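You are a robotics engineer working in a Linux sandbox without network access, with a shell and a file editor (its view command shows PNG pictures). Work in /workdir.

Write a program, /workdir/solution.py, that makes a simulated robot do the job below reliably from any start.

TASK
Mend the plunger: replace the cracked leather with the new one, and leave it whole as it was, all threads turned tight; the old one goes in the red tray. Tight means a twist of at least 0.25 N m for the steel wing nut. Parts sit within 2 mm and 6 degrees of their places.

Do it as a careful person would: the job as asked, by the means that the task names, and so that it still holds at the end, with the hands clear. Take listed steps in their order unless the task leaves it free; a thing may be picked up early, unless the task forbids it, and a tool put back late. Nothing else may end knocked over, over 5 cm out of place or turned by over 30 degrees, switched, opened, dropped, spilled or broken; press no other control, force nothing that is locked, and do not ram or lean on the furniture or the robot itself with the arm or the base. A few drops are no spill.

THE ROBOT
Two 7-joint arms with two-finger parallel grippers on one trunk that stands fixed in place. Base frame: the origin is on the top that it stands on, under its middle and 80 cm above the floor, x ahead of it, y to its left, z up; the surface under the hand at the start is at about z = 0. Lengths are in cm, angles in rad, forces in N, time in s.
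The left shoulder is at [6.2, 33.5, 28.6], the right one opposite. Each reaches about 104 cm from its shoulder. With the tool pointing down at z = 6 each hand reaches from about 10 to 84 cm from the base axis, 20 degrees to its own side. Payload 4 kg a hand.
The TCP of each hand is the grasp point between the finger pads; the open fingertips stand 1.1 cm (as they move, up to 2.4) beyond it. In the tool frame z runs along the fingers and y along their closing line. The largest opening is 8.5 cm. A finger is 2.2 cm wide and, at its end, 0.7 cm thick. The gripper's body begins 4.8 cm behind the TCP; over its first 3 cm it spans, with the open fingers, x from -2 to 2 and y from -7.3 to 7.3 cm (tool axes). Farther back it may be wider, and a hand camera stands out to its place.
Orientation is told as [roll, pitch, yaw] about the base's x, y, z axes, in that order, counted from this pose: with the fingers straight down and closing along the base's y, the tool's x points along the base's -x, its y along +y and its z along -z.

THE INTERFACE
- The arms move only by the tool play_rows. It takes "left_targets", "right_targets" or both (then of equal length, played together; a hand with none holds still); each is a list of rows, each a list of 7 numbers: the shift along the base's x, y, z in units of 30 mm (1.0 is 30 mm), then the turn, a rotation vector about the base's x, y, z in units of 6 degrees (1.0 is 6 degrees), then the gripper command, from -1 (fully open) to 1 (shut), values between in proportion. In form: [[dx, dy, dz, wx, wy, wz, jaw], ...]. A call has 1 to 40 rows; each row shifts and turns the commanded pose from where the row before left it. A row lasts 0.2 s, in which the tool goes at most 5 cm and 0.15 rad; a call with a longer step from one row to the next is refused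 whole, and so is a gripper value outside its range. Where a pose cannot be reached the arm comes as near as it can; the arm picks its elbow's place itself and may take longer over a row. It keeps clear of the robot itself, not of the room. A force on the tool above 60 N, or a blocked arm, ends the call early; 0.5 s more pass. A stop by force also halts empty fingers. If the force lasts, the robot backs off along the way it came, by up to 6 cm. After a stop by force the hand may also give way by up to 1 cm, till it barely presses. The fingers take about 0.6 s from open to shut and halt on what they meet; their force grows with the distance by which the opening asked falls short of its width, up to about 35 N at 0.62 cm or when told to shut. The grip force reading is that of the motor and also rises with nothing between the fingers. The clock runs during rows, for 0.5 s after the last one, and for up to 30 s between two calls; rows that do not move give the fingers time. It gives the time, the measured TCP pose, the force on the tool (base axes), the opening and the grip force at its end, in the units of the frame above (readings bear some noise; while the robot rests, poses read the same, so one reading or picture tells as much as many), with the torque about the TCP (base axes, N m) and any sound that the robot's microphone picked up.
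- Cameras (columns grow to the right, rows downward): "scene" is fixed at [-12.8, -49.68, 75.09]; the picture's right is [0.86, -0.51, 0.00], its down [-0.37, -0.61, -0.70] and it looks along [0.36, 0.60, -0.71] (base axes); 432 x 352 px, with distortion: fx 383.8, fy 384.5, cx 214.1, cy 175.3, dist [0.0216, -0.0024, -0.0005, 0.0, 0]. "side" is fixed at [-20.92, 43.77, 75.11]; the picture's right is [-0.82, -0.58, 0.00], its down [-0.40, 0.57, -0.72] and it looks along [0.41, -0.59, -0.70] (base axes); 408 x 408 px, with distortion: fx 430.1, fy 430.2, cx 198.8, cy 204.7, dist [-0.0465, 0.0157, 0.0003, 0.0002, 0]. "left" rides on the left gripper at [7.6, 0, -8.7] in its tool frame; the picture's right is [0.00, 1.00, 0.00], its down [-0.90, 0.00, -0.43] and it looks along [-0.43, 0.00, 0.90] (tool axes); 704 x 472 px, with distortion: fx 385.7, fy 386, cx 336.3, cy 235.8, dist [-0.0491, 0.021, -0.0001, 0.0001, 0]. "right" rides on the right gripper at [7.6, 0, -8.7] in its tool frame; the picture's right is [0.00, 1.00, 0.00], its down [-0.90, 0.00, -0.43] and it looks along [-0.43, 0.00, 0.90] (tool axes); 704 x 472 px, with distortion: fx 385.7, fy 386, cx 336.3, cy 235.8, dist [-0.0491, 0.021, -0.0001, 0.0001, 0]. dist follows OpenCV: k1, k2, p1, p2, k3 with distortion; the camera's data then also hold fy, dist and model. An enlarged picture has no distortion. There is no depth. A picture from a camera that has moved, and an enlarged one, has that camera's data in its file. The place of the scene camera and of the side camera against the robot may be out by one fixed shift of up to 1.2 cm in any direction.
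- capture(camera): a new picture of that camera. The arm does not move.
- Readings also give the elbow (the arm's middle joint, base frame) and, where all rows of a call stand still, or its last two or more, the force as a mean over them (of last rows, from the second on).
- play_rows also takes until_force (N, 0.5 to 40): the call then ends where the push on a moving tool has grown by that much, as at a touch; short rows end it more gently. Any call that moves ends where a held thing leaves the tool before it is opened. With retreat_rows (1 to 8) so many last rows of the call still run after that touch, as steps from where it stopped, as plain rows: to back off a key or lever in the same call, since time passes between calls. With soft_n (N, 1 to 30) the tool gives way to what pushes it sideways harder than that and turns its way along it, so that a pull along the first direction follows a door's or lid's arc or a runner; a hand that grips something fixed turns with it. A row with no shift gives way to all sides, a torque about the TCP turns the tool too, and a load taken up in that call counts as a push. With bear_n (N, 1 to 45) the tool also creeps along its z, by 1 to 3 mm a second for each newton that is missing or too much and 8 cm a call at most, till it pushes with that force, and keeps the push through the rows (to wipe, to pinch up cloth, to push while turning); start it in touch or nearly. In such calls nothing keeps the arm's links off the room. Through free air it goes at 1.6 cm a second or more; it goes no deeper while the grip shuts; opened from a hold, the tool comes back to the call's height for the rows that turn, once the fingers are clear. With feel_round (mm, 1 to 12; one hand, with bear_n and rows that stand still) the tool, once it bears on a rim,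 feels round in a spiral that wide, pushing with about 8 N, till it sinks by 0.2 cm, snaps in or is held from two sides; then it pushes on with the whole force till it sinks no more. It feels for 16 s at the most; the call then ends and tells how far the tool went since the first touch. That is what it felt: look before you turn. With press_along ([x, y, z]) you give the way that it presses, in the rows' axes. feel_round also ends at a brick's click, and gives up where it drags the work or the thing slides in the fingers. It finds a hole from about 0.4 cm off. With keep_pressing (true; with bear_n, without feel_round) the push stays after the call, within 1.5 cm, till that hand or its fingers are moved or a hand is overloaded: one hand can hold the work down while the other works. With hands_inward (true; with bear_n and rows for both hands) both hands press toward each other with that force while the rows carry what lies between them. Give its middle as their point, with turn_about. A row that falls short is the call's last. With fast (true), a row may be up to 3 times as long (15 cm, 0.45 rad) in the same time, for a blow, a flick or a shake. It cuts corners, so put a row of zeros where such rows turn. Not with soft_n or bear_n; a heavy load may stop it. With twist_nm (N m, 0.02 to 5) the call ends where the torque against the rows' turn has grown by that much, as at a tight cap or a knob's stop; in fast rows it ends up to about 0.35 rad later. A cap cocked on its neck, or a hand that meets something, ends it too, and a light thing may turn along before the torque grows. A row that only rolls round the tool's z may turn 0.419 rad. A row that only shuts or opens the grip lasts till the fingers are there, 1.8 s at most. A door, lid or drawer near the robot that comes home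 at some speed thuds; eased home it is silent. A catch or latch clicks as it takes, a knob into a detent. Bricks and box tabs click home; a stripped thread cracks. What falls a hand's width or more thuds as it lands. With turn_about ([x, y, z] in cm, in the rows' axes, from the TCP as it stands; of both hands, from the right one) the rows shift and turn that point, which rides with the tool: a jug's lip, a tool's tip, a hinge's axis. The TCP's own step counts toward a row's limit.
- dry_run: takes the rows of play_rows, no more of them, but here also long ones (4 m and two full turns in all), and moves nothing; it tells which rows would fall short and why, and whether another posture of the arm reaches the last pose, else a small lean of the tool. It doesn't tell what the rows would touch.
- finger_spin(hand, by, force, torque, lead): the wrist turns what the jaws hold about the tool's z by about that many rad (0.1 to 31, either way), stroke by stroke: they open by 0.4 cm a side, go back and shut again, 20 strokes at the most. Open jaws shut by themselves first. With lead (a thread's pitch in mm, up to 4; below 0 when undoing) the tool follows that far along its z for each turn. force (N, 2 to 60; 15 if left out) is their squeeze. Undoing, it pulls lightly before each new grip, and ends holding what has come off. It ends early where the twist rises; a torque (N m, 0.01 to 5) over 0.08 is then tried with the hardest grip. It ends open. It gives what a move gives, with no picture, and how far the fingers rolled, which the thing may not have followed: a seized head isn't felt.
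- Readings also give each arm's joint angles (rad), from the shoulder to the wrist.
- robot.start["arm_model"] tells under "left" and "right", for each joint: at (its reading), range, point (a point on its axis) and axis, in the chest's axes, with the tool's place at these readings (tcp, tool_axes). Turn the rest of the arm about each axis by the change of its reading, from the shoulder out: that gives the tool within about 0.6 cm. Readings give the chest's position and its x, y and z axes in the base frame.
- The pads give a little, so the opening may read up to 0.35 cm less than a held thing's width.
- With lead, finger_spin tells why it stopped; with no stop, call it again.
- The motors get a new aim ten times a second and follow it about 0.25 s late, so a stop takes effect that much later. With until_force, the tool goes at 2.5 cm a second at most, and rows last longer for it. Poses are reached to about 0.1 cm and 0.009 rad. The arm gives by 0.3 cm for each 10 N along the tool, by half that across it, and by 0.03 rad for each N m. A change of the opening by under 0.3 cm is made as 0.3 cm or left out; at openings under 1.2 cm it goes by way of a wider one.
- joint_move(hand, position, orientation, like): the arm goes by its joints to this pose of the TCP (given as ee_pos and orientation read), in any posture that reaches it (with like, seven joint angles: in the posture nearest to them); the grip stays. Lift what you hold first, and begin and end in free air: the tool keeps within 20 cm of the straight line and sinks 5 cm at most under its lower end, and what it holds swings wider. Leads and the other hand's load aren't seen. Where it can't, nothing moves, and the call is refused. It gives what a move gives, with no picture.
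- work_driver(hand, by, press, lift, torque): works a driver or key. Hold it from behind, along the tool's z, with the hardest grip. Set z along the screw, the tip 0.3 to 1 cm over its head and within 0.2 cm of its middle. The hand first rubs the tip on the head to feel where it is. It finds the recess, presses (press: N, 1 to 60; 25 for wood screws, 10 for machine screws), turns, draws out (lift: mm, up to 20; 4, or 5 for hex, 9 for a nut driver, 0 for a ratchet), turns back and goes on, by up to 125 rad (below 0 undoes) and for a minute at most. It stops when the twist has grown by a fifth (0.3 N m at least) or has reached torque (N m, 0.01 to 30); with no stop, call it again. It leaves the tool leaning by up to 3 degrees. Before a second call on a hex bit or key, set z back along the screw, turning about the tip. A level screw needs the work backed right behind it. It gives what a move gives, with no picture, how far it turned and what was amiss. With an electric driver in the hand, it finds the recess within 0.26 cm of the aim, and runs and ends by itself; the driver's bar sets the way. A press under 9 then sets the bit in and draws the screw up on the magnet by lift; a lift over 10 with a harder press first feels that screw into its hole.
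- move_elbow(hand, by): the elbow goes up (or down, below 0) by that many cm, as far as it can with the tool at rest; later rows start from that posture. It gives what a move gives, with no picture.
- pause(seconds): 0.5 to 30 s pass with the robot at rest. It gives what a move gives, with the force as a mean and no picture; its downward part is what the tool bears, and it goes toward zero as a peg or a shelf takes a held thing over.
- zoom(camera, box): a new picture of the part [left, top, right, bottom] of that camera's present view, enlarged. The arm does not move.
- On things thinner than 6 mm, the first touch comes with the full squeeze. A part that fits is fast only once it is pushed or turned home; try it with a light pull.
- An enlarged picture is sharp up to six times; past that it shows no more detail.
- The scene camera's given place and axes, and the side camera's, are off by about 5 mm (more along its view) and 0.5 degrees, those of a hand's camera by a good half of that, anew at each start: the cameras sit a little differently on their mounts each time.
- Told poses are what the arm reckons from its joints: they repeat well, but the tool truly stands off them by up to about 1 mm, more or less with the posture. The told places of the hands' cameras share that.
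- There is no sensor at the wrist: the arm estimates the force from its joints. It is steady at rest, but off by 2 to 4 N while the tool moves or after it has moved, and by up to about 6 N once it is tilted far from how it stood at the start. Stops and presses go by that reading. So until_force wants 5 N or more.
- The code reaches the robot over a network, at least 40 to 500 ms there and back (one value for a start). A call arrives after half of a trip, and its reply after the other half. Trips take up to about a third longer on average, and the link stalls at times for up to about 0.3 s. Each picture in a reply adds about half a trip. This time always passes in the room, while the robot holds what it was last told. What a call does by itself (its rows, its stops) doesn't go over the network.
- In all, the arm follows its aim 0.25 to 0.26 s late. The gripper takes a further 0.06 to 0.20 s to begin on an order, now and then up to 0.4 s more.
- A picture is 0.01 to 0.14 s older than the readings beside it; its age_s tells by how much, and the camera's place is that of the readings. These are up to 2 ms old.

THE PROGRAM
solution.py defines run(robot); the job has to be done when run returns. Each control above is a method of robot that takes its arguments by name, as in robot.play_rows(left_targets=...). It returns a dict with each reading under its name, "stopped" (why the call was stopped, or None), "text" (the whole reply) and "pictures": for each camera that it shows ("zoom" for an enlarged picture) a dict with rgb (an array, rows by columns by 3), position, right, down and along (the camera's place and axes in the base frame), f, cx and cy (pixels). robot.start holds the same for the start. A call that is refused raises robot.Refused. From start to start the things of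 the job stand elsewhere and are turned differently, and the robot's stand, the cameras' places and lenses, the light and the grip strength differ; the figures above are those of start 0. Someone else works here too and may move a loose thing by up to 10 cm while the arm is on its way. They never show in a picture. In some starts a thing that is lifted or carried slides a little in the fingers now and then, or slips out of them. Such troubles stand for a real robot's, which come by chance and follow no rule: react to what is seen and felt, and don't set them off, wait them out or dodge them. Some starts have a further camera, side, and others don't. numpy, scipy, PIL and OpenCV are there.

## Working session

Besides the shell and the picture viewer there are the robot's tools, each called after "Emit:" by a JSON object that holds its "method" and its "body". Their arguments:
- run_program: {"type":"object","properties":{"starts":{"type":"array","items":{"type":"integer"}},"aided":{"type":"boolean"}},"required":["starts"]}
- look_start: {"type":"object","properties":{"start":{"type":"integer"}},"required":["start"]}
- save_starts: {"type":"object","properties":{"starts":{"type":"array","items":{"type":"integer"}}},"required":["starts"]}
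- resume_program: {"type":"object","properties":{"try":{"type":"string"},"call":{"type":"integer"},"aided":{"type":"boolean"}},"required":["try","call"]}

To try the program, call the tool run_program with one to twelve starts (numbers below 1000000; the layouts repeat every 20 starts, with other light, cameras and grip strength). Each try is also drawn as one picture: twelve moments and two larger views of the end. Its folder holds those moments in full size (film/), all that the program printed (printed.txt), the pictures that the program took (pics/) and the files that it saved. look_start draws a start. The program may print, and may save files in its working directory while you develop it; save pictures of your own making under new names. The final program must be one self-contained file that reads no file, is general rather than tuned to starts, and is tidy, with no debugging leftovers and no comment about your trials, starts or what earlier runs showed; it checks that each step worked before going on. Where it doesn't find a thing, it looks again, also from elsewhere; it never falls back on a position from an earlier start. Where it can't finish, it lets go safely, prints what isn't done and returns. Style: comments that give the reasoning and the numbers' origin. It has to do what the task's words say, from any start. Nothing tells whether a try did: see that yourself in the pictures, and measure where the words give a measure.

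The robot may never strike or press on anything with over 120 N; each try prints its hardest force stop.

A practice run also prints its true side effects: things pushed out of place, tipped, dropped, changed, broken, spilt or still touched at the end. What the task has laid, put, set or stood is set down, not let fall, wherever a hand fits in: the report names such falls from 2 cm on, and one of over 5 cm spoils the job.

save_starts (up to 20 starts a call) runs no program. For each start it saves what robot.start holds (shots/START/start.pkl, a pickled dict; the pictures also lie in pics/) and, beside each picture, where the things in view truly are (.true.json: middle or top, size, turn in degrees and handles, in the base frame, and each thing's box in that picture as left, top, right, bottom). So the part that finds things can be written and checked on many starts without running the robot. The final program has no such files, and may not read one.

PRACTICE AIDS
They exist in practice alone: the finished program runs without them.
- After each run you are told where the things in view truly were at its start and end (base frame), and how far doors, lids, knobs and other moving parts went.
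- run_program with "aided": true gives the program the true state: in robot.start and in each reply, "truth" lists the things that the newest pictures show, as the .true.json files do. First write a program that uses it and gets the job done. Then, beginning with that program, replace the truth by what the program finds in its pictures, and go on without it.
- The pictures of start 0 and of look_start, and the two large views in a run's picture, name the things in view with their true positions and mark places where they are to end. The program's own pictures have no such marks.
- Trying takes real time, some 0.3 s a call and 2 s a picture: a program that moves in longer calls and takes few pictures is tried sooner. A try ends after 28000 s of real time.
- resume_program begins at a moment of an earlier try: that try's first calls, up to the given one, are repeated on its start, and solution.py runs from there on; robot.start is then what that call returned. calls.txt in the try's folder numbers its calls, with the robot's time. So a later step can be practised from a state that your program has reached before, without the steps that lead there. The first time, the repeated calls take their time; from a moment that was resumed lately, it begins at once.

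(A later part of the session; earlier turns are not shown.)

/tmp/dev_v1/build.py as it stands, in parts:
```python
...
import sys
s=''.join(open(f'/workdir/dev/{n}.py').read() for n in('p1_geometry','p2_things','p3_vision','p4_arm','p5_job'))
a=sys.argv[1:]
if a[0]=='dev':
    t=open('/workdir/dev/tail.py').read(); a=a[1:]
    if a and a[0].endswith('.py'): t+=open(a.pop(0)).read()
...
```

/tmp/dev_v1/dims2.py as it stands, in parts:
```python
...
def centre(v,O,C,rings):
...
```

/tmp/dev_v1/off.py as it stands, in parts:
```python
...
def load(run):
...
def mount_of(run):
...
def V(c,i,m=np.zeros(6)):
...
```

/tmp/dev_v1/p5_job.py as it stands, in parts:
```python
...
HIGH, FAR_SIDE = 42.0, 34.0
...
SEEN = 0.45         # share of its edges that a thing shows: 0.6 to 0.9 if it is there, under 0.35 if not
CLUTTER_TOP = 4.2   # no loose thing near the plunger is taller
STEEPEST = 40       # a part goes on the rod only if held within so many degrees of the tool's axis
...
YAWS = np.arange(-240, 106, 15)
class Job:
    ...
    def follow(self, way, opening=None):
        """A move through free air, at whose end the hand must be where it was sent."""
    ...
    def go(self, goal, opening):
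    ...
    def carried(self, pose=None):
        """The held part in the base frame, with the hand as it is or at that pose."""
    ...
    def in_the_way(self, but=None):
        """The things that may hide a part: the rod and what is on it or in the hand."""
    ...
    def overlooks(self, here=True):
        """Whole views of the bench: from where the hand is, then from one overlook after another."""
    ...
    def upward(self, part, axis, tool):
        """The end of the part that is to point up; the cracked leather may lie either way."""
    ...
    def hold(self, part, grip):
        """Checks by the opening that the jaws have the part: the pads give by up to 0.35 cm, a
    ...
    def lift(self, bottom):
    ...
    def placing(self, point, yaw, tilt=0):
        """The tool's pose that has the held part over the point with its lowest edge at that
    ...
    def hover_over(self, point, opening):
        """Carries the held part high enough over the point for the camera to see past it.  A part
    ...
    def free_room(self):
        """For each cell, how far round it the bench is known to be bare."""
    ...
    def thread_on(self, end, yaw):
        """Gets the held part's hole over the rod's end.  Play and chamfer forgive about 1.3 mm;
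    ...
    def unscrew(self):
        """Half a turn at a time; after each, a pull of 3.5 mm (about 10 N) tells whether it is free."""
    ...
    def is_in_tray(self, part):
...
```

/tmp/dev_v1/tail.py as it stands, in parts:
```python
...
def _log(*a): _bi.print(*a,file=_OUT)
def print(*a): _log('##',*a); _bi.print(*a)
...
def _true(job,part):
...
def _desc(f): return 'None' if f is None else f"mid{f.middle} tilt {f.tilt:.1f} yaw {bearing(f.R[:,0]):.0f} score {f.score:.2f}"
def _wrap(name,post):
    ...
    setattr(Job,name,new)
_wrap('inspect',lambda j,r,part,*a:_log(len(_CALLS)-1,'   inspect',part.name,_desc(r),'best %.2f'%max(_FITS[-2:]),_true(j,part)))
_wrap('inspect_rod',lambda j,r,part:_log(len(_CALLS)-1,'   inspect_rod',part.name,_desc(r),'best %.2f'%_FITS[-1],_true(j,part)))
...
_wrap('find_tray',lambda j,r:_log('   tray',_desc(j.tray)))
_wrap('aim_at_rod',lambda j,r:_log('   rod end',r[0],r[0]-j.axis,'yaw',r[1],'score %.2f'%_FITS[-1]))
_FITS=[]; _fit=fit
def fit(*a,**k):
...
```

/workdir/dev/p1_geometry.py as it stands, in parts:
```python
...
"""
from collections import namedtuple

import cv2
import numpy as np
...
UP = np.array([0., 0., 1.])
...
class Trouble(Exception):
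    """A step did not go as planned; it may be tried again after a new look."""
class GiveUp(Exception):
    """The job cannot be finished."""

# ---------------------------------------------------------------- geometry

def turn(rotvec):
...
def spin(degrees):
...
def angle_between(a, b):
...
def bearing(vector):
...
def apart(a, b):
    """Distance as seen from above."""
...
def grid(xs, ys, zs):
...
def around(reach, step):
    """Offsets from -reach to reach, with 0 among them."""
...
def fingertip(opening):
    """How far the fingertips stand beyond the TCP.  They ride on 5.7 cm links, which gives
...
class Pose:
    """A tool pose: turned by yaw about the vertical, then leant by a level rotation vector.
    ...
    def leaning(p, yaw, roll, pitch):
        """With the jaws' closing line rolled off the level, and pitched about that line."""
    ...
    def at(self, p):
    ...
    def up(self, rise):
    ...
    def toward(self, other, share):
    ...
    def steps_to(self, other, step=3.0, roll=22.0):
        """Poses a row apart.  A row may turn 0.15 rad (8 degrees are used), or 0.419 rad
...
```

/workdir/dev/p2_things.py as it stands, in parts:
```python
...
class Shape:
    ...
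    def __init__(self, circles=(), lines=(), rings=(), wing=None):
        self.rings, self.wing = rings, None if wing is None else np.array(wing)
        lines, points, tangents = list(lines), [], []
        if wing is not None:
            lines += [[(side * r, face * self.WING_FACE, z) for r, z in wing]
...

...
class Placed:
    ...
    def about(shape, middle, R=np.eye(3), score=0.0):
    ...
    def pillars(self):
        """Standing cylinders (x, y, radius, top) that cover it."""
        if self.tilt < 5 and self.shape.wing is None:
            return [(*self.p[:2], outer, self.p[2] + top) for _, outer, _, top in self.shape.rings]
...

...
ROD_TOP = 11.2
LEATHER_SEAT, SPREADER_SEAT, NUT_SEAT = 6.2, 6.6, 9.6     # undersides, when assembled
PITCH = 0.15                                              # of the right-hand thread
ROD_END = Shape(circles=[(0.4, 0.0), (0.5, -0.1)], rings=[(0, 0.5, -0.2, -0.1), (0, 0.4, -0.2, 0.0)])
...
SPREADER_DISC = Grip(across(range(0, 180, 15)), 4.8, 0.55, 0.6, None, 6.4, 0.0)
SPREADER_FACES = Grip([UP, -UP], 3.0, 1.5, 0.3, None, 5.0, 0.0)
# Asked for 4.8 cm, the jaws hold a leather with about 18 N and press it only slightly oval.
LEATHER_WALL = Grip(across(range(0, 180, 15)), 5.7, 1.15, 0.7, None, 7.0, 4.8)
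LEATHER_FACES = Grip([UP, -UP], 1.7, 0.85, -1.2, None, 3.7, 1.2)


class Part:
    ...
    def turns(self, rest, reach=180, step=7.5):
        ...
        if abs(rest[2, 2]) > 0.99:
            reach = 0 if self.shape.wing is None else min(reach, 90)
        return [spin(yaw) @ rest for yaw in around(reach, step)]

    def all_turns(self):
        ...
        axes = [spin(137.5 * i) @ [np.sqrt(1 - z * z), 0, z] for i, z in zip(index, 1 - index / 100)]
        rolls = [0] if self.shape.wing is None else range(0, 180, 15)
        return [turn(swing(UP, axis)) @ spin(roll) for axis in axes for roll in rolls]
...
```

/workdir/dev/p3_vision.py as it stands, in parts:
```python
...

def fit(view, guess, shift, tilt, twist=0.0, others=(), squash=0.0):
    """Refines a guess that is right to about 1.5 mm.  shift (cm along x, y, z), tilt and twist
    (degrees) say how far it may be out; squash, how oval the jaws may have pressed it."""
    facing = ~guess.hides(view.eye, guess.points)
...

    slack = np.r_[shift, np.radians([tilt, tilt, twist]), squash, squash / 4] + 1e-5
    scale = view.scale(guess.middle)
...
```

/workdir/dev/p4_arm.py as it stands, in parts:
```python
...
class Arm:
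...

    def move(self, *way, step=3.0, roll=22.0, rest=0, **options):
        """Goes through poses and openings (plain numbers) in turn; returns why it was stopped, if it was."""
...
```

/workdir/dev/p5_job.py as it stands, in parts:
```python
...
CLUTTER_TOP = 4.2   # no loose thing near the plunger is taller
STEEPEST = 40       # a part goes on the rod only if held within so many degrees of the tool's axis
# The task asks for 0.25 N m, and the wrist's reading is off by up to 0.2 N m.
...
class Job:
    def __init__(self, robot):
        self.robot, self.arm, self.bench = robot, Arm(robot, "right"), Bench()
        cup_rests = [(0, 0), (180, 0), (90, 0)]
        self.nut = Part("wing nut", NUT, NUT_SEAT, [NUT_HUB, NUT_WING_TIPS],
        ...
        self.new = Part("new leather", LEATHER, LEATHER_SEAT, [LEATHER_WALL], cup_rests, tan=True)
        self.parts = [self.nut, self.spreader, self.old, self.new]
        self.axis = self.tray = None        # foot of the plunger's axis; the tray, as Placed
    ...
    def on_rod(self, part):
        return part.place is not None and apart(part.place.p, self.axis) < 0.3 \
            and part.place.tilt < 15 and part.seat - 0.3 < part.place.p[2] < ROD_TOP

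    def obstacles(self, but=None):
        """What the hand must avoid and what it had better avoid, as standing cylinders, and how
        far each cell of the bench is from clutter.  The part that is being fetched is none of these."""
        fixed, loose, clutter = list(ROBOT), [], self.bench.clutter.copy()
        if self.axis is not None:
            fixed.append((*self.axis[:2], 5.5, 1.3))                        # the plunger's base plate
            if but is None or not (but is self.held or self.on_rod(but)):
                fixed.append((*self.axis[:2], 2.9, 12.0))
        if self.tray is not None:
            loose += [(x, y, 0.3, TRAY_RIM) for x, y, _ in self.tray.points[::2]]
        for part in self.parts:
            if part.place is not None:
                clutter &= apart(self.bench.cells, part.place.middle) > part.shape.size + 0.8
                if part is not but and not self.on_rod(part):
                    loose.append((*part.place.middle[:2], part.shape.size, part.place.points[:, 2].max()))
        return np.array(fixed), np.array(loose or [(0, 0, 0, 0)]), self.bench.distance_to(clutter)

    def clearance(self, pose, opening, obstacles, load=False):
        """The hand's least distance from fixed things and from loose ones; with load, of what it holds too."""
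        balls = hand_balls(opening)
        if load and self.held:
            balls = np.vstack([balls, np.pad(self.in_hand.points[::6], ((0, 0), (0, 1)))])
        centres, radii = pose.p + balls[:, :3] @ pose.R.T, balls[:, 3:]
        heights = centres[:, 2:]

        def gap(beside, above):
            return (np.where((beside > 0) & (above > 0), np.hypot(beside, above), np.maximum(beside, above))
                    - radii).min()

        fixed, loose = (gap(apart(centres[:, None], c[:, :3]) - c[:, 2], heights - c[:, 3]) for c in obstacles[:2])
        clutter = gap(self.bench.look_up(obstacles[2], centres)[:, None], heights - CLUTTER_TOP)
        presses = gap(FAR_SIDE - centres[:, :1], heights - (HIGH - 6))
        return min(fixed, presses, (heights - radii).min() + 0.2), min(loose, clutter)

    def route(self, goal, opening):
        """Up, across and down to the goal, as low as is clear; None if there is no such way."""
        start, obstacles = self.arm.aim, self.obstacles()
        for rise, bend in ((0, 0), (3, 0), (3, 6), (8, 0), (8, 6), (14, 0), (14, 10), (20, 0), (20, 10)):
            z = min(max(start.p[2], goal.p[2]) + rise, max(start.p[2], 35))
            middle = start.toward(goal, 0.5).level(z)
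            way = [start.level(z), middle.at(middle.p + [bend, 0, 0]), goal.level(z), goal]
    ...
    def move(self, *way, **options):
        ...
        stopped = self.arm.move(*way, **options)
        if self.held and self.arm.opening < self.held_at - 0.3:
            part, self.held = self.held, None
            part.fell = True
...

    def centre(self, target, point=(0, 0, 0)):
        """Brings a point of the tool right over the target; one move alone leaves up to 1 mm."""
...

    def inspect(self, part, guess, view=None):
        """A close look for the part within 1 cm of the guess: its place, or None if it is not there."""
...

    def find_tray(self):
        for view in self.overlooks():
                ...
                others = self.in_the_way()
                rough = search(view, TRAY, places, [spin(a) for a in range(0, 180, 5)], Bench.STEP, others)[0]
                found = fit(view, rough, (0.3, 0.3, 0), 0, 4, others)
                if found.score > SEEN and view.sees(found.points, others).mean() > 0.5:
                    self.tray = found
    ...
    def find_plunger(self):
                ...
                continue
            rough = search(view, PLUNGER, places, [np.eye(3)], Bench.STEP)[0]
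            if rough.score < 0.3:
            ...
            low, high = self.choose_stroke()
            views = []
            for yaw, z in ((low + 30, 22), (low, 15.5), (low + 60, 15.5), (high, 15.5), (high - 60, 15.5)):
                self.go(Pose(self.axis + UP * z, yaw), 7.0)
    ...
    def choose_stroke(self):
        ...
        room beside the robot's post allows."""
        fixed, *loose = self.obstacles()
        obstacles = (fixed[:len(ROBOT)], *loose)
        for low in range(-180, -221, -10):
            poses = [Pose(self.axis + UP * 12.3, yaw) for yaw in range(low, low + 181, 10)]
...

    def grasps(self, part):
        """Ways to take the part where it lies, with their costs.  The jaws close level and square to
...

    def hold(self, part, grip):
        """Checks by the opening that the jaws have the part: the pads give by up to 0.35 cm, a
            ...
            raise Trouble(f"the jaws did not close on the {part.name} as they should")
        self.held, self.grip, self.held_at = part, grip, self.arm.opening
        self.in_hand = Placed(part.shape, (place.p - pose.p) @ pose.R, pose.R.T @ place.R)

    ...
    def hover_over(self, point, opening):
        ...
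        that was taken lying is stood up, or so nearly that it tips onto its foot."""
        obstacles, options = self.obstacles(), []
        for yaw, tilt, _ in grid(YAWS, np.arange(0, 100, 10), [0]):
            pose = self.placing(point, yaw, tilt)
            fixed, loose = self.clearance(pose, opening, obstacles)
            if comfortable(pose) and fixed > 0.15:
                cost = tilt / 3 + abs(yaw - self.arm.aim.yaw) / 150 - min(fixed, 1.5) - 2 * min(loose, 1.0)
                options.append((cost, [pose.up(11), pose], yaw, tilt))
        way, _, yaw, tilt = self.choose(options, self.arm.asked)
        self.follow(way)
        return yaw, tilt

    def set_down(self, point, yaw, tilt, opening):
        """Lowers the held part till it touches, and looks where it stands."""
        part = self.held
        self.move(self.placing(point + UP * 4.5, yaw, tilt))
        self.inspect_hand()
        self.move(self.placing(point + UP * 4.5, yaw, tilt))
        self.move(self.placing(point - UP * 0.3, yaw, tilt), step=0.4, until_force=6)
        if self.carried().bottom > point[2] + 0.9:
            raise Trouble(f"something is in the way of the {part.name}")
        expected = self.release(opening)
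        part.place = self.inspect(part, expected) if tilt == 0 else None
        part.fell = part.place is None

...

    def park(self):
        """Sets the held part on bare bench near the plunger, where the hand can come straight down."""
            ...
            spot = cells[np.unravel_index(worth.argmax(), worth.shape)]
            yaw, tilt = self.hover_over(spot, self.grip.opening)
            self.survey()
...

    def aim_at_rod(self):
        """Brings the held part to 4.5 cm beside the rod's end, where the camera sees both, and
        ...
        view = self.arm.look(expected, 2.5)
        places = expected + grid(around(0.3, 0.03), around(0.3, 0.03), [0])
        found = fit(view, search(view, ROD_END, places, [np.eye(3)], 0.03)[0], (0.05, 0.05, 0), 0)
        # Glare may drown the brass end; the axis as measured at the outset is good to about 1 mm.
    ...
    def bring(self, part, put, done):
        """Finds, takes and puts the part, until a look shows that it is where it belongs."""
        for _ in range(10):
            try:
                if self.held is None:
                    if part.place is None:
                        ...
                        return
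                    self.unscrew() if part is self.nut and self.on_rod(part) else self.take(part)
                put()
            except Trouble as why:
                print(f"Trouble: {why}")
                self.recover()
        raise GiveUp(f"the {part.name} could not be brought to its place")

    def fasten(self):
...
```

```bash
cd /workdir && cat > dev/ed.py <<'E'
def sub(p,a,b,n=1):
    s=open(p).read(); assert s.count(a)>=1,(p,a[:60]); open(p,'w').write(s.replace(a,b) if n==0 else s.replace(a,b,n))
def between(p,a,b,new):
    s=open(p).read(); i=s.index(a); j=s.index(b,i) if b else len(s); open(p,'w').write(s[:i]+new+s[j:])
P1,P2,P3,P4,P5=[f'/workdir/dev/{n}.py' for n in('p1_geometry','p2_things','p3_vision','p4_arm','p5_job')]
E
python - <<'E'
exec(open('/workdir/dev/ed.py').read())
sub(P2,"SPREADER_FACES = Grip([UP, -UP], 3.0, 1.5, 0.3, None, 5.0, 0.0)\n","")
sub(P2,"LEATHER_FACES = Grip([UP, -UP], 1.7, 0.85, -1.2, None, 3.7, 1.2)\n","")
sub(P5,"STEEPEST = 40 ","STEEPEST = 50 ")
between(P5,"        cup_rests =","        self.parts = [","""        cup_rests = [(0, 0), (180, 0), (25, 0), (90, 0)]
        self.nut = Part("wing nut", NUT, NUT_SEAT, [NUT_HUB, NUT_WING_TIPS, NUT_FACES],
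                        [(0, 0), (90, 0), (90, 20), (90, -20)])
        self.spreader = Part("spreader", SPREADER, SPREADER_SEAT, [SPREADER_HUB, SPREADER_DISC],
                             [(0, 0), (116, 0), (180, 0), (25, 0)])
        self.old = Part("cracked leather", LEATHER, LEATHER_SEAT, [LEATHER_WALL], cup_rests, tan=False)
        self.new = Part("new leather", LEATHER, LEATHER_SEAT, [LEATHER_WALL], cup_rests, tan=True)
""")
sub(P5,"part.place.tilt < 15 and","part.place.tilt < 20 and")
between(P5,"    def obstacles(","    def move(self",'''    def obstacles(self, but=None):
        """Standing cylinders that the hand must avoid, and how far each cell of the bench is from the
        green plate and from clutter.  To fetch or mount a part (but), it may go close round the rod."""
        pillars, clutter = list(ROBOT), self.bench.clutter.copy()
        if self.axis is not None:
            pillars += [(*self.axis[:2], 3.0, 3.4), *Placed(ROD, self.axis).pillars()]    # stem with set screw, rod
            if but is None:
                pillars.append((*self.axis[:2], 2.9, 12.0))
        if self.tray is not None:
            pillars += [(x, y, 0.15, TRAY_RIM) for x, y, _ in self.tray.points[::2]]
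        for part in self.parts:
            if part.place is not None:
                clutter &= apart(self.bench.cells, part.place.middle) > part.shape.size + 0.8
                pillars += [] if part is but else part.place.pillars()
        return np.array(pillars), self.bench.distance_to(self.bench.green), self.bench.distance_to(clutter)

    def clearance(self, pose, opening, obstacles, load=False):
        """The hand's least distance from what it must not touch (with load, also that of what it holds),
        and the fingers' from clutter, most of which is far flatter than it is taken to be."""
        balls, (pillars, to_plate, to_clutter) = hand_balls(opening), obstacles
        if load and self.held:
            balls = np.vstack([balls, np.pad(self.in_hand.points[::6], ((0, 0), (0, 1)))])
        centres, radii = pose.p + balls[:, :3] @ pose.R.T, balls[:, 3:]
        heights = centres[:, 2:]
        if (heights - radii).min() < -0.05:
            return -1, -1

        def gaps(beside, above):
            return (np.where((beside > 0) & (above > 0), np.hypot(beside, above), np.maximum(beside, above))
                    - radii).min(1)

        clutter = gaps(self.bench.look_up(to_clutter, centres)[:, None], heights - CLUTTER_TOP)
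        return min(gaps(apart(centres[:, None], pillars[:, :3]) - pillars[:, 2], heights - pillars[:, 3]).min(),
                   gaps(self.bench.look_up(to_plate, centres)[:, None], heights - PLATE_TOP).min(),
                   gaps(FAR_SIDE - centres[:, :1], heights - (HIGH - 6)).min(),
                   clutter[balls[:, 2] < -4].min()), clutter.min()

    def route(self, goal, opening):
        """Up, across and down to the goal, as low and as straight as is clear; None if there is no such way."""
        start, obstacles = self.arm.aim, self.obstacles()
        for rise, bend in ((0, 0), (3, 0), (3, 6), (8, 0), (8, 6), (14, 0), (14, 10), (20, 0), (20, 10)):
            z = min(max(start.p[2], goal.p[2]) + rise, max(start.p[2], 35))
            middle = start.toward(goal, 0.5).level(z)
            middle = middle.at(middle.p + [bend, 0, 0])
            # Last comes a way with the hand upright over the middle of the bench, where it can turn freely.
            for between in ([middle], [Pose([23, 2, z], start.yaw), Pose([23, 2, z], goal.yaw)])[:1 + (rise > 8)]:
                way = [start.level(z), *between, goal.level(z), goal]
                across = [pose for a, b in zip(way, way[1:-1]) for pose in a.steps_to(b, 2.0)]
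                if all(comfortable(pose) and min(self.clearance(pose, opening, obstacles, load=True)) > 0.3
                       for pose in across) and self.arm.can_reach(way):
                    return way
        return None

    def choose(self, options, opening):
        """The cheapest of the options (cost, the poses to be at, anything else) that the arm
        can reach, and the way to its first pose."""
        for _, poses, *more in sorted(options, key=lambda option: option[0])[:40]:
            way = self.route(poses[0], opening)
            if way and self.arm.can_reach(way + poses[1:]):
                return way, poses, *more
        raise Trouble("the hand finds no clear way there")

''')
sub(P5,"STEEPEST = 50 ","PLATE_TOP = 1.0     # the plunger's green plate with its bolts\nSTEEPEST = 50 ")
sub(P5,"""        if self.held and self.arm.opening < self.held_at - 0.3:
""","""        if self.held and self.arm.opening < max(self.held_at - 0.4, self.grip.squeeze + 0.12):
""")
between(P5,"    def centre(","    # ---------",'''    def centre(self, target, point=(0, 0, 0), within=0.06):
        """Brings a point of the tool right over the target.  A move leaves up to 1 mm, and
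        such small ones overshoot, so only half of what is missing is asked for."""
        for _ in range(3):
            error = (target - self.arm.pose.p - self.arm.pose.R @ point) * [1, 1, 0]
            if np.linalg.norm(error) < within:
                break
            self.move(self.arm.aim.at(self.arm.aim.p + error * (0.5 if np.linalg.norm(error) < 0.15 else 1)))

''')
between(P5,"    def inspect(self","    def find_tray",'''    def accept(self, part, view, found, least=SEEN):
        """The fit, if it is good and of the part's colour.  Depth is the least sure thing in a
        picture, so a part that seems sunk in the bench is drawn up the line of sight."""
        if found.score < least or not part.has_its_colour(view, found):
            return None
        sight = (view.eye - found.middle) / (view.eye - found.middle)[2]
        return Placed(part.shape, found.p + sight * max(0, -found.bottom), found.R, found.score)

    def inspect(self, part, guess):
        """A close look for the part within 1 cm of the guess: its place, or None if it is not there."""
        view, others = self.arm.look(guess.middle, part.shape.size + 1.2), self.in_the_way(part)
        middles = guess.middle + grid(around(1.0, 0.1), around(1.0, 0.1), [0])
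        rough = next(search(view, part.shape, middles, part.turns(guess.R, 90 if guess.tilt < 10 else 15), 0.1, others))
        # Most likely it stands just as guessed; else it leans, or lies on something.
        level = fit(view, rough, (0.15, 0.15, 0.03), 0.5, others)
        free = fit(view, fit(view, rough, (0.3, 0.3, 0.5), 10, others), (0.3, 0.3, 0.5), 10, others)
        return self.accept(part, view, free if free.score > level.score + 0.05 or guess.tilt > 5 else level)

    def inspect_fallen(self, part, middle, reach):
        """A close look for the part within that reach, however it is turned.  So many fits
        are tried that the best of them has to be well above chance."""
        view, others = self.arm.look(middle, part.shape.size + reach), self.in_the_way(part)
        middles, turns = middle + grid(around(reach, 0.2), around(reach, 0.2), [0]), part.all_turns()
        scores, fits = match(view, part.shape, middles, turns, 0.26, others), []
        for index in np.argsort(-scores.max(1))[:50]:
            rough = Placed.about(part.shape, middles[scores[index].argmax()], turns[index])
            for _ in range(3):
                rough = fit(view, rough, (0.4, 0.4, 0.6), 10, others)
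            fits.append(rough)
        return self.accept(part, view, max(fits, key=lambda place: place.score), SEEN + 0.1)

    def inspect_rod(self, part):
        """A close look for the part at any height on the rod."""
        view, others = self.arm.look(self.axis + UP * (part.seat + ROD_TOP + 1.5) / 2, 4.0), self.in_the_way(part)
        middles = self.axis + part.shape.middle + grid(around(0.1, 0.1), around(0.1, 0.1),
                                                       np.arange(part.seat, ROD_TOP, 0.1))
        rough = next(search(view, part.shape, middles, part.turns(np.eye(3)), 0.1, others))
        return self.accept(part, view, fit(view, rough, (0.1, 0.1, 0.1), 2, others))

    def inspect_hand(self):
        """Looks how the held part sits: it may have slid or swung between the pads."""
        part, expected, tool = self.held, self.carried(), self.arm.pose.R
        view, others = self.arm.look(expected.middle, part.shape.size + 0.8), self.in_the_way(part)
        middles = expected.middle + grid(around(1.5, 0.1), around(0.2, 0.2), around(1.5, 0.1)) @ tool.T
        swung = [turn(tool[:, 1] * np.radians(a)) @ expected.R for a in around(48, 4)]
        spun = [turn(tool[:, 2] * np.radians(a)) @ expected.R for a in around(45, 7.5)]
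        guesses = [expected] + [next(search(view, part.shape, middles, turns, 0.1, others)) for turns in (swung, spun)]
        found = max((fit(view, guess, (0.15, 0.15, 0.15), 2.5, others, squash=0.06 if part.shape is LEATHER else 0)
                     for guess in guesses), key=lambda place: place.score)
        if found.score < SEEN:
            found = self.inspect_fallen(part, expected.middle, 1.0)
        if found is None:
            raise Trouble(f"the {part.name} cannot be made out in the fingers")
        self.in_hand = Placed(part.shape, (found.p - self.arm.pose.p) @ tool, tool.T @ found.R)
        return found

    def guesses(self, part, view):
        """The likeliest places of the part in a whole view."""
        # Only the tan leather can lie on the bench without showing a hue of its own.
        marked = view.sees(self.bench.cells) & ((self.bench.distance_to(~self.bench.bare) < 2) | bool(part.tan))
        found = []
        for rest in (part.rests if part.fell else part.rests[:1]) if marked.any() else []:
            height = -Placed.about(part.shape, np.zeros(3), rest).bottom
            found += islice(search(view, part.shape, self.bench.cells[marked] + UP * height,
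                                   part.turns(rest, step=15), Bench.STEP), 4)
        found.sort(key=lambda guess: -guess.score)
        return [guess for i, guess in enumerate(found) if guess.score > 0.15
                and all(apart(guess.middle, better.middle) > 1.5 for better in found[:i])][:4]

    def find(self, part):
        """Searches rod and bench for the part; after a fall, also the top of the plunger."""
        def looks():
            for view in self.overlooks():
                shows_rod = view.sees(self.axis[None] + UP * 10)[0]
                if shows_rod and (part is not self.new or part.fell):
                    yield self.inspect_rod(part)
                for guess in self.guesses(part, view):
                    yield self.inspect_fallen(part, guess.middle, 1.4) if part.fell else self.inspect(part, guess)
                if shows_rod and part.fell:
                    yield self.inspect_fallen(part, self.axis + UP * 9, 2.6)

        part.place = next(filter(None, looks()), None)
        if part.place is None:
            raise GiveUp(f"the {part.name} is nowhere to be seen")

''')
sub(P1,"from collections import namedtuple\n","from collections import namedtuple\nfrom itertools import islice\n")
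sub(P5,"rough = search(view, TRAY, places, [spin(a) for a in range(0, 180, 5)], Bench.STEP, others)[0]\n                found = fit(view, rough, (0.3, 0.3, 0), 0, 4, others)\n                if found.score > SEEN and view.sees(found.points, others).mean() > 0.5:",
 "turns = [spin(a) for a in range(0, 180, 5)]\n                rough = next(search(view, TRAY, places + TRAY.middle, turns, Bench.STEP, others))\n                found = fit(view, rough, (0.3, 0.3, 0), 0, others)\n                if found.score > SEEN:")
sub(P5,"rough = search(view, PLUNGER, places, [np.eye(3)], Bench.STEP)[0]","rough = next(search(view, PLUNGER, places + PLUNGER.middle, [np.eye(3)], Bench.STEP))")
sub(P5,"            views = []\n","            views = [self.arm.look(self.axis + UP * 9, 4.5)]\n")
sub(P5,"""        places = expected + grid(around(0.3, 0.03), around(0.3, 0.03), [0])
        found = fit(view, search(view, ROD_END, places, [np.eye(3)], 0.03)[0], (0.05, 0.05, 0), 0)""",
"""        middles = expected + ROD_END.middle + grid(around(0.3, 0.03), around(0.3, 0.03), [0])
        found = fit(view, next(search(view, ROD_END, middles, [np.eye(3)], 0.03)), (0.05, 0.05, 0), 0)""")
sub(P5,"""        fixed, *loose = self.obstacles()
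        obstacles = (fixed[:len(ROBOT)], *loose)
""","""        obstacles = (np.array(ROBOT), *self.obstacles()[1:])
""")
sub(P3,"def fit(view, guess, shift, tilt, twist=0.0, others=(), squash=0.0):","def fit(view, guess, shift, tilt, others=(), squash=0.0):")
sub(P3,"""shift (cm along x, y, z), tilt and twist
    (degrees) say how far it may be out; squash, how oval the jaws may have pressed it.""","""shift (cm along x, y, z) and tilt (degrees)
    say how far it may be out; squash, how oval the jaws may have pressed it.""")
sub(P3,"    slack = np.r_[shift, np.radians([tilt, tilt, twist])","    twist = 0 if guess.shape.round else max(tilt, 5)\n    slack = np.r_[shift, np.radians([tilt, tilt, twist])")
sub(P2,"        lines, points, tangents = list(lines), [], []\n","        self.round = wing is None and not lines\n        lines, points, tangents = list(lines), [], []\n")
sub(P2,"self.tilt < 5 and self.shape.wing is None","self.tilt < 5 and self.shape.round")
sub(P2,"0 if self.shape.wing is None else min(reach, 90)","0 if self.shape.round else min(reach, 90)")
sub(P2,"[0] if self.shape.wing is None else","[0] if self.shape.round else")
between(P5,"    def grasps(","    def hold(",'''    def stances(self, place, grip):
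        """Tool poses that close along one of the grip's lines, pitched about it.  The pads'
        friction forgives a line that is 10 degrees off, so the jaws stay level that far."""
        contact = place.p + place.axis * grip.height
        for line in np.array(grip.lines) @ place.R.T:
            slope, yaw = 90 - angle_between(line, UP), (bearing(line) - 90) % 360
            if abs(slope) < 45:
                for turns, pitch, _ in grid([0, -360], around(70, 5), [0]):
                    pose = Pose.leaning(contact, yaw + turns, slope - np.clip(slope, -10, 10), pitch)
                    if comfortable(pose):
                        yield pose

    def grasps(self, part):
        """Ways to take the part where it lies, with their costs.  Best is a tool along the part's axis."""
        place, obstacles = part.place, self.obstacles(but=part)
        floor = 0.0 if self.on_rod(part) else max(place.bottom, TRAY_FLOOR * self.is_in_tray(part))
        # After a miss, chance has a say in the costs, so that the same way is not tried for ever.
        dice = np.random.default_rng(part.misses)
        for rank, grip in enumerate(part.grips):
            tip = fingertip(grip.width)
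            corners = grid([-1.1, 1.1], [-grip.width / 2 - 0.5, grip.width / 2 + 0.5], [tip])
            for pose in self.stances(place, grip):
                pose = pose.at(pose.p - pose.R[:, 2] * (tip - grip.depth))
                # The fingertips' corners stay 2 mm off the spreader's disc and 1 mm off the bench.
                if grip.shoulder:
                    lowest = ((pose.p + corners @ pose.R.T - place.p) @ place.axis).min()
                    pose = pose.at(pose.p + place.axis * np.clip(grip.shoulder + 0.2 - lowest, 0, 0.6))
                pose = pose.up(max(0, floor + 0.1 - (pose.p + corners @ pose.R.T)[:, 2].min()))
                # The jaws must meet the part at this grip's width: 1.5 mm inside the pads, and nowhere sooner.
                q = (place.points - pose.p) @ pose.R
                outside = np.maximum(np.abs(q[:, 0]) - 1.1, q[:, 2] - tip)
                widths = [np.ptp(q[outside < margin, 1]) for margin in (-0.15, 0.1) if (outside < margin).any()]
                if len(widths) < 2 or np.abs(np.array(widths) - grip.width).max() > 0.3:
                    continue
                room, to_clutter = self.clearance(pose, grip.opening, obstacles)
                if room < 0.1:
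                    continue
                top = self.upward(part, place.axis, pose.R) @ pose.R
                skew = angle_between(top, -UP)
                # To stand the part up, the hand can lean 65 degrees with its camera above, else 45.
                left = max(0, skew - (0 if grip is NUT_FACES else 65 if top[0] > 0 else 45))
                # The wings are best square to the fingers, and out of their way.
                wings = 0 if part.shape.round else 1 - np.abs(place.R[:, 0] @ pose.R[:, :2]).max()
                cost = skew / 12 + left / 10 + 2 * rank + 20 * wings + abs(pose.yaw + 110) / 150 \\
                    - min(room, 1.5) - 2 * min(to_clutter, 1.0) + 2 * part.misses * dice.random()
                back = UP - pose.R[:, 1] * pose.R[2, 1]     # upward, but between the jaws
                hover = pose.level(ROD_TOP + 4.5) if self.on_rod(part) else pose.at(pose.p + 8 * back)
                yield cost, [hover, pose], grip

    def take(self, part):
        """Takes the part, looking again from above it and once more with the fingers round it."""
        for _ in range(4):
            planned, options = part.place, list(self.grasps(part))
            if not self.on_rod(part) and (not options or part.misses % 4 == 3):
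                return self.drag(part)
            way, (hover, grasp), grip = self.choose(options, 7.0)
            self.follow(way, grip.opening)
            part.place = self.inspect(part, planned)
            if part.place is None:
                raise Trouble(f"the {part.name} is no longer where it was")
            shift = part.place.middle - planned.middle
            wings = 1 if part.shape.round else abs(part.place.R[:, 0] @ planned.R[:, 0])
            if np.linalg.norm(shift) < 0.5 and min(part.place.axis @ planned.axis, wings) > np.cos(np.radians(8)):
                break
        else:
            raise Trouble(f"the {part.name} does not stay in one place")
        # Its lowest point tells best how far down the fingers may go.
        shift[2] = part.place.bottom - planned.bottom
        hover, grasp, planned = hover.at(hover.p + shift), grasp.at(grasp.p + shift), part.place
        self.move(grasp.toward(hover, 4.5 / np.linalg.norm(hover.p - grasp.p)))
        if self.move(grasp, step=0.5, until_force=8) and self.arm.pose.p[2] > grasp.p[2] + 0.25:
            part.place = None
            raise Trouble(f"a finger met something on its way down to the {part.name}")
        part.place = self.inspect(part, planned)
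        if part.place is None or apart(part.place.middle, planned.middle) > 0.5:
            raise Trouble(f"the {part.name} was moved while the hand came down")
        self.centre(grasp.p + part.place.middle - planned.middle, within=0.15)
        self.move(grip.squeeze)
        on_rod, place = self.on_rod(part), part.place
        self.hold(part, grip)
        overhang = 3.4 - apart(place.points, self.axis).min()
        if place.middle[2] < 5 and overhang > 0:        # it has to come out from under the leather's seat
            self.move(self.arm.aim.at(self.arm.aim.p + spin(bearing(place.middle - self.axis)) @ [overhang, 0, 0.8]))
        self.lift(ROD_TOP + 1.2 if on_rod else place.bottom + 4)

    def drag(self, part):
        """Where the fingers cannot get round a part, their shut tips bear lightly on it and draw it
        3 cm toward open bench, or toward the middle of the tray."""
        place, obstacles, options = part.place, self.obstacles(but=part), []
        goal = self.tray.p if self.is_in_tray(part) else self.bare_spot(place.middle)
        pull = spin(bearing(goal - place.middle)) @ [3, 0, 0]
        for yaw, pitch, _ in grid(YAWS, around(40, 10), [0]):
            pose = Pose.leaning(place.middle, yaw, 0, pitch)
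            pose = pose.at(pose.p - fingertip(0) * pose.R[:, 2] + UP * 0.8)
            room = min(self.clearance(p, 0.0, obstacles)[0] for p in (pose, pose.at(pose.p + pull)))
            if comfortable(pose) and room > 0:
                options.append((abs(pitch) / 20 - min(room, 1.5), [pose.up(7), pose, pose.at(pose.p + pull)]))
        way, (_, pose, _) = self.choose(options, 0.0)
        self.follow(way, 0.0)
        part.place, part.fell = None, True
        self.move(pose.up(2))
        self.move(pose.up(-1.2), step=0.3, until_force=6)
        self.move(self.arm.aim.at(self.arm.aim.p + pull), step=0.4, until_force=15)
        self.move(self.arm.aim.level(17))

''')
sub(P5,"        self.held, self.grip, self.held_at = part, grip, self.arm.opening\n","        self.held, self.grip, self.held_at, part.misses = part, grip, self.arm.opening, 0\n")
between(P5,"        obstacles, options = self.obstacles(), []\n        for yaw, tilt","        way, _, yaw, tilt",'''        obstacles, options = self.obstacles(), []
        for yaw, tilt, _ in grid(YAWS, np.arange(0, 181, 10), [0]):
            pose = self.placing(point, yaw, tilt)
            room, to_clutter = self.clearance(pose, opening, obstacles)
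            if comfortable(pose) and room > 0.1:
                cost = tilt / 5 + abs(yaw - self.arm.aim.yaw) / 150 - min(room, 1.5) - 2 * min(to_clutter, 1.0)
                options.append((cost, [pose.up(11), pose], yaw, tilt))
''')
sub(P5,"        part.place = self.inspect(part, expected) if tilt == 0 else None\n","        part.place = self.inspect(part, expected) if tilt < 15 else None\n")
between(P5,"    def park(","            yaw, tilt = self.hover_over(spot",'''    def bare_spot(self, near):
        """A roomy place near that point, where the hand can come straight down."""
        cells = self.bench.cells
        handy = (apart(cells, SHOULDER) > 27) & (apart(cells, [0, 0, 0]) > 12) \\
            & (apart(cells, self.axis) > 8) & (cells[..., 0] > 5) & (cells[..., 0] < FAR_SIDE - 8)
        worth = np.where(handy, np.minimum(self.free_room(), 5) - 0.1 * apart(cells, near), -np.inf)
        return cells[np.unravel_index(worth.argmax(), worth.shape)]

    def park(self):
        """Sets the held part on bare bench near the plunger, looking at that place again on arrival."""
        for _ in range(3):
            spot = self.bare_spot(self.axis)
''')
between(P5,"    def aim_at_rod(","        self.follow(way)\n        expected",'''    def mountings(self):
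        """Ways to hold the part upright beside the rod's end and on its seat, with their costs."""
        obstacles = self.obstacles(but=self.held)
        for yaw in YAWS if angle_between(self.in_hand.axis, -UP) < STEEPEST else []:
            seated = self.placing(self.axis + UP * (NUT_START if self.held is self.nut else self.held.seat), yaw)
            beside = self.placing(self.axis + UP * (ROD_TOP + 2) + spin(yaw) @ [4.5, 0, 0], yaw)
            room = min(self.clearance(pose, self.grip.opening, obstacles)[0] for pose in (seated, beside))
            if room > 0.1 and comfortable(seated) and comfortable(beside):
                post = self.clearance(seated, self.grip.opening, (np.array(ROBOT), *obstacles[1:]))[0]
                yield abs(yaw - self.arm.aim.yaw) / 150 - min(post, 2.5), [beside, seated], yaw

    def aim_at_rod(self, options):
        """Brings the held part to 4.5 cm beside the rod's end, where the camera sees both, and
        measures that end.  The errors of arm and camera are then the same for part and rod."""
        way, _, yaw = self.choose(options, self.arm.asked)
''')
sub(P5,"""        part = self.held
        if angle_between(self.in_hand.axis, -UP) > STEEPEST:
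            return self.park()              # stand it up first
        self.thread_on(*self.aim_at_rod())
        rests = ROD_TOP - 0.5 if part is self.nut else part.seat + 0.25       # the nut stops on its thread
""","""        part, options = self.held, list(self.mountings())
        if not options:
            return self.park()              # to stand it up and take it anew
        self.thread_on(*self.aim_at_rod(options))
        rests = (NUT_START if part is self.nut else part.seat) + 0.25
""")
sub(P2,"PITCH = 0.15  ","NUT_START = 10.5                                          # where the loose nut rests on its thread\nPITCH = 0.15  ")
sub(P5,"        for _ in range(10):\n            try:\n                if self.held is None:","        for _ in range(16):\n            try:\n                if self.held is None:")
sub(P5,"""                    self.unscrew() if part is self.nut and self.on_rod(part) else self.take(part)
                put()
            except Trouble as why:
                print(f"Trouble: {why}")
""","""                    self.unscrew() if part is self.nut and self.on_rod(part) else self.take(part)
                if self.held:
                    put()
            except Trouble as why:
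                print(f"Trouble: {why}")
                part.misses += self.held is None
""")
sub(P5,"        part.place, part.fell = None, True\n        self.move(pose.up(2))","        part.place, part.fell, part.misses = None, True, 0\n        self.move(pose.up(2))")
T='/workdir/dev/tail.py'
sub(T,"_wrap('aim_at_rod',lambda j,r:","_wrap('inspect_fallen',lambda j,r,part,mid,reach:_log(len(_CALLS)-1,'   fallen?',part.name,mid,_desc(r),'best %.2f'%max(_FITS[-150:]),_true(j,part)))\n_wrap('choose',lambda j,r,o,*a:_log('   chose of',len(o),'yaw %.0f'%r[1][1].yaw,'lean',np.degrees(r[1][1].lean[:2]).round(0),[getattr(x,'width',x) for x in r[2:]]))\n_wrap('aim_at_rod',lambda j,r,*a:")
sub(T,"max(_FITS[-2:])","max(_FITS[-3:])")
E
python dev/build.py final && python -c "import solution" && cat > dev/t7.py <<'E'
exec(open('/workdir/dev/off.py').read().split("if __name__")[0])
c=load('014_start0'); ax,m=mount_of('014_start0')
class R:
    start=c[0][2]; Refused=Exception
j=Job(R()); j.axis=ax; j.arm.mount=m
for i in (3,6,24,52): j.bench.update(V(c,i,m),[Placed(PLUNGER_BULK,ax)])
j.tray=Placed(TRAY,[12.4,13,0],spin(90)); j.nut.fell=True
for i in (52,157,165,93,73):
    v=V(c,i,m); j.bench.update(v,[Placed(PLUNGER_BULK,ax)]); t0=time.time(); print(i,[(g.middle,round(g.score,2)) for g in j.guesses(j.nut,v)],time.time()-t0)
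for i,ce in ((56,[18.6,13.1,1.2]),(155,[18.6,13.1,1.2]),(54,[18,-4,1.2]),(168,[17.4,-4.7,1.2]),(159,[16.5,9.9,1.2])):
    j.arm.look=lambda *a:V(c,i,m); t0=time.time(); g=j.inspect_fallen(j.nut,np.array(ce),1.4); print(i,g and (g.middle,g.tilt,g.score),time.time()-t0)
    if i==155: j.nut.place=g
t0=time.time(); o=sorted(j.grasps(j.nut),key=lambda o:o[0]); print(len(o),time.time()-t0)
for k,ps,g in o[:8]: print(round(k,1),ps[1].p,round(ps[1].yaw),np.degrees(ps[1].lean),g.width)
E
python dev/t7.py
```

```text
52 [(array([12.5 , -5.75,  1.  ]), np.float64(0.38)), (array([16.25, -4.  ,  1.  ]), np.float64(0.38)), (array([ 13. , -14.5,   1. ]), np.float64(0.36)), (array([12.25, -2.5 ,  1.  ]), np.float64(0.35))] 3.19702410697937
157 [(array([12.25, 11.5 ,  1.  ]), np.float64(0.5)), (array([14.5 , 17.25,  1.  ]), np.float64(0.41)), (array([11.5, 14.5,  1. ]), np.float64(0.4)), (array([19.  , 12.25,  1.  ]), np.float64(0.37))] 4.649614572525024
165 [(array([19.5, 12.5,  1. ]), np.float64(0.35)), (array([25.25,  9.5 ,  1.17]), np.float64(0.24)), (array([30.5 , 16.25,  1.  ]), np.float64(0.23)), (array([ 31.75, -15.5 ,   1.  ]), np.float64(0.22))] 2.6551096439361572
93 [(array([16.25,  9.5 ,  1.  ]), np.float64(0.46)), (array([16.25, 16.5 ,  1.  ]), np.float64(0.42)), (array([21.25,  2.25,  1.  ]), np.float64(0.37)), (array([5.75, 6.25, 1.  ]), np.float64(0.37))] 3.659817934036255
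73 [(array([ 7.75, -4.5 ,  1.  ]), np.float64(0.35)), (array([16.25, -0.25,  1.  ]), np.float64(0.34)), (array([21.5 , -8.75,  1.  ]), np.float64(0.33)), (array([19.25, 12.25,  1.  ]), np.float64(0.32))] 3.181454658508301
56 (array([19.22, 12.59,  1.32]), np.float64(71.06861185358598), np.float64(0.5810145197995974)) 4.40243124961853
155 (array([19.16, 12.47,  1.22]), np.float64(78.18702795772185), np.float64(0.8437583362529404)) 4.4474499225616455
54 (array([16.29, -3.28,  1.51]), np.float64(94.3772622958912), np.float64(0.5539180620840063)) 4.609700679779053
168 None 3.585162878036499
159 (array([16.6 ,  9.91,  1.4 ]), np.float64(64.36036557743135), np.float64(0.6333091507284)) 4.454355478286743
6 0.0373837947845459
5.4 [19.4  13.81  3.27] -76 [-42.34  11.2    0.  ] 4.6
6.3 [19.47 13.62  3.32] -78 [-32.47  13.9    0.  ] 4.6
6.5 [19.5  13.52  3.32] -79 [-27.49  15.08   0.  ] 4.6
6.9 [19.53 13.41  3.31] -80 [-22.5   16.16   0.  ] 4.6
7.7 [19.55 13.3   3.28] -80 [-17.49  17.13   0.  ] 4.6
8.9 [19.58 13.19  3.23] -81 [-12.46  17.99   0.  ] 4.6
```

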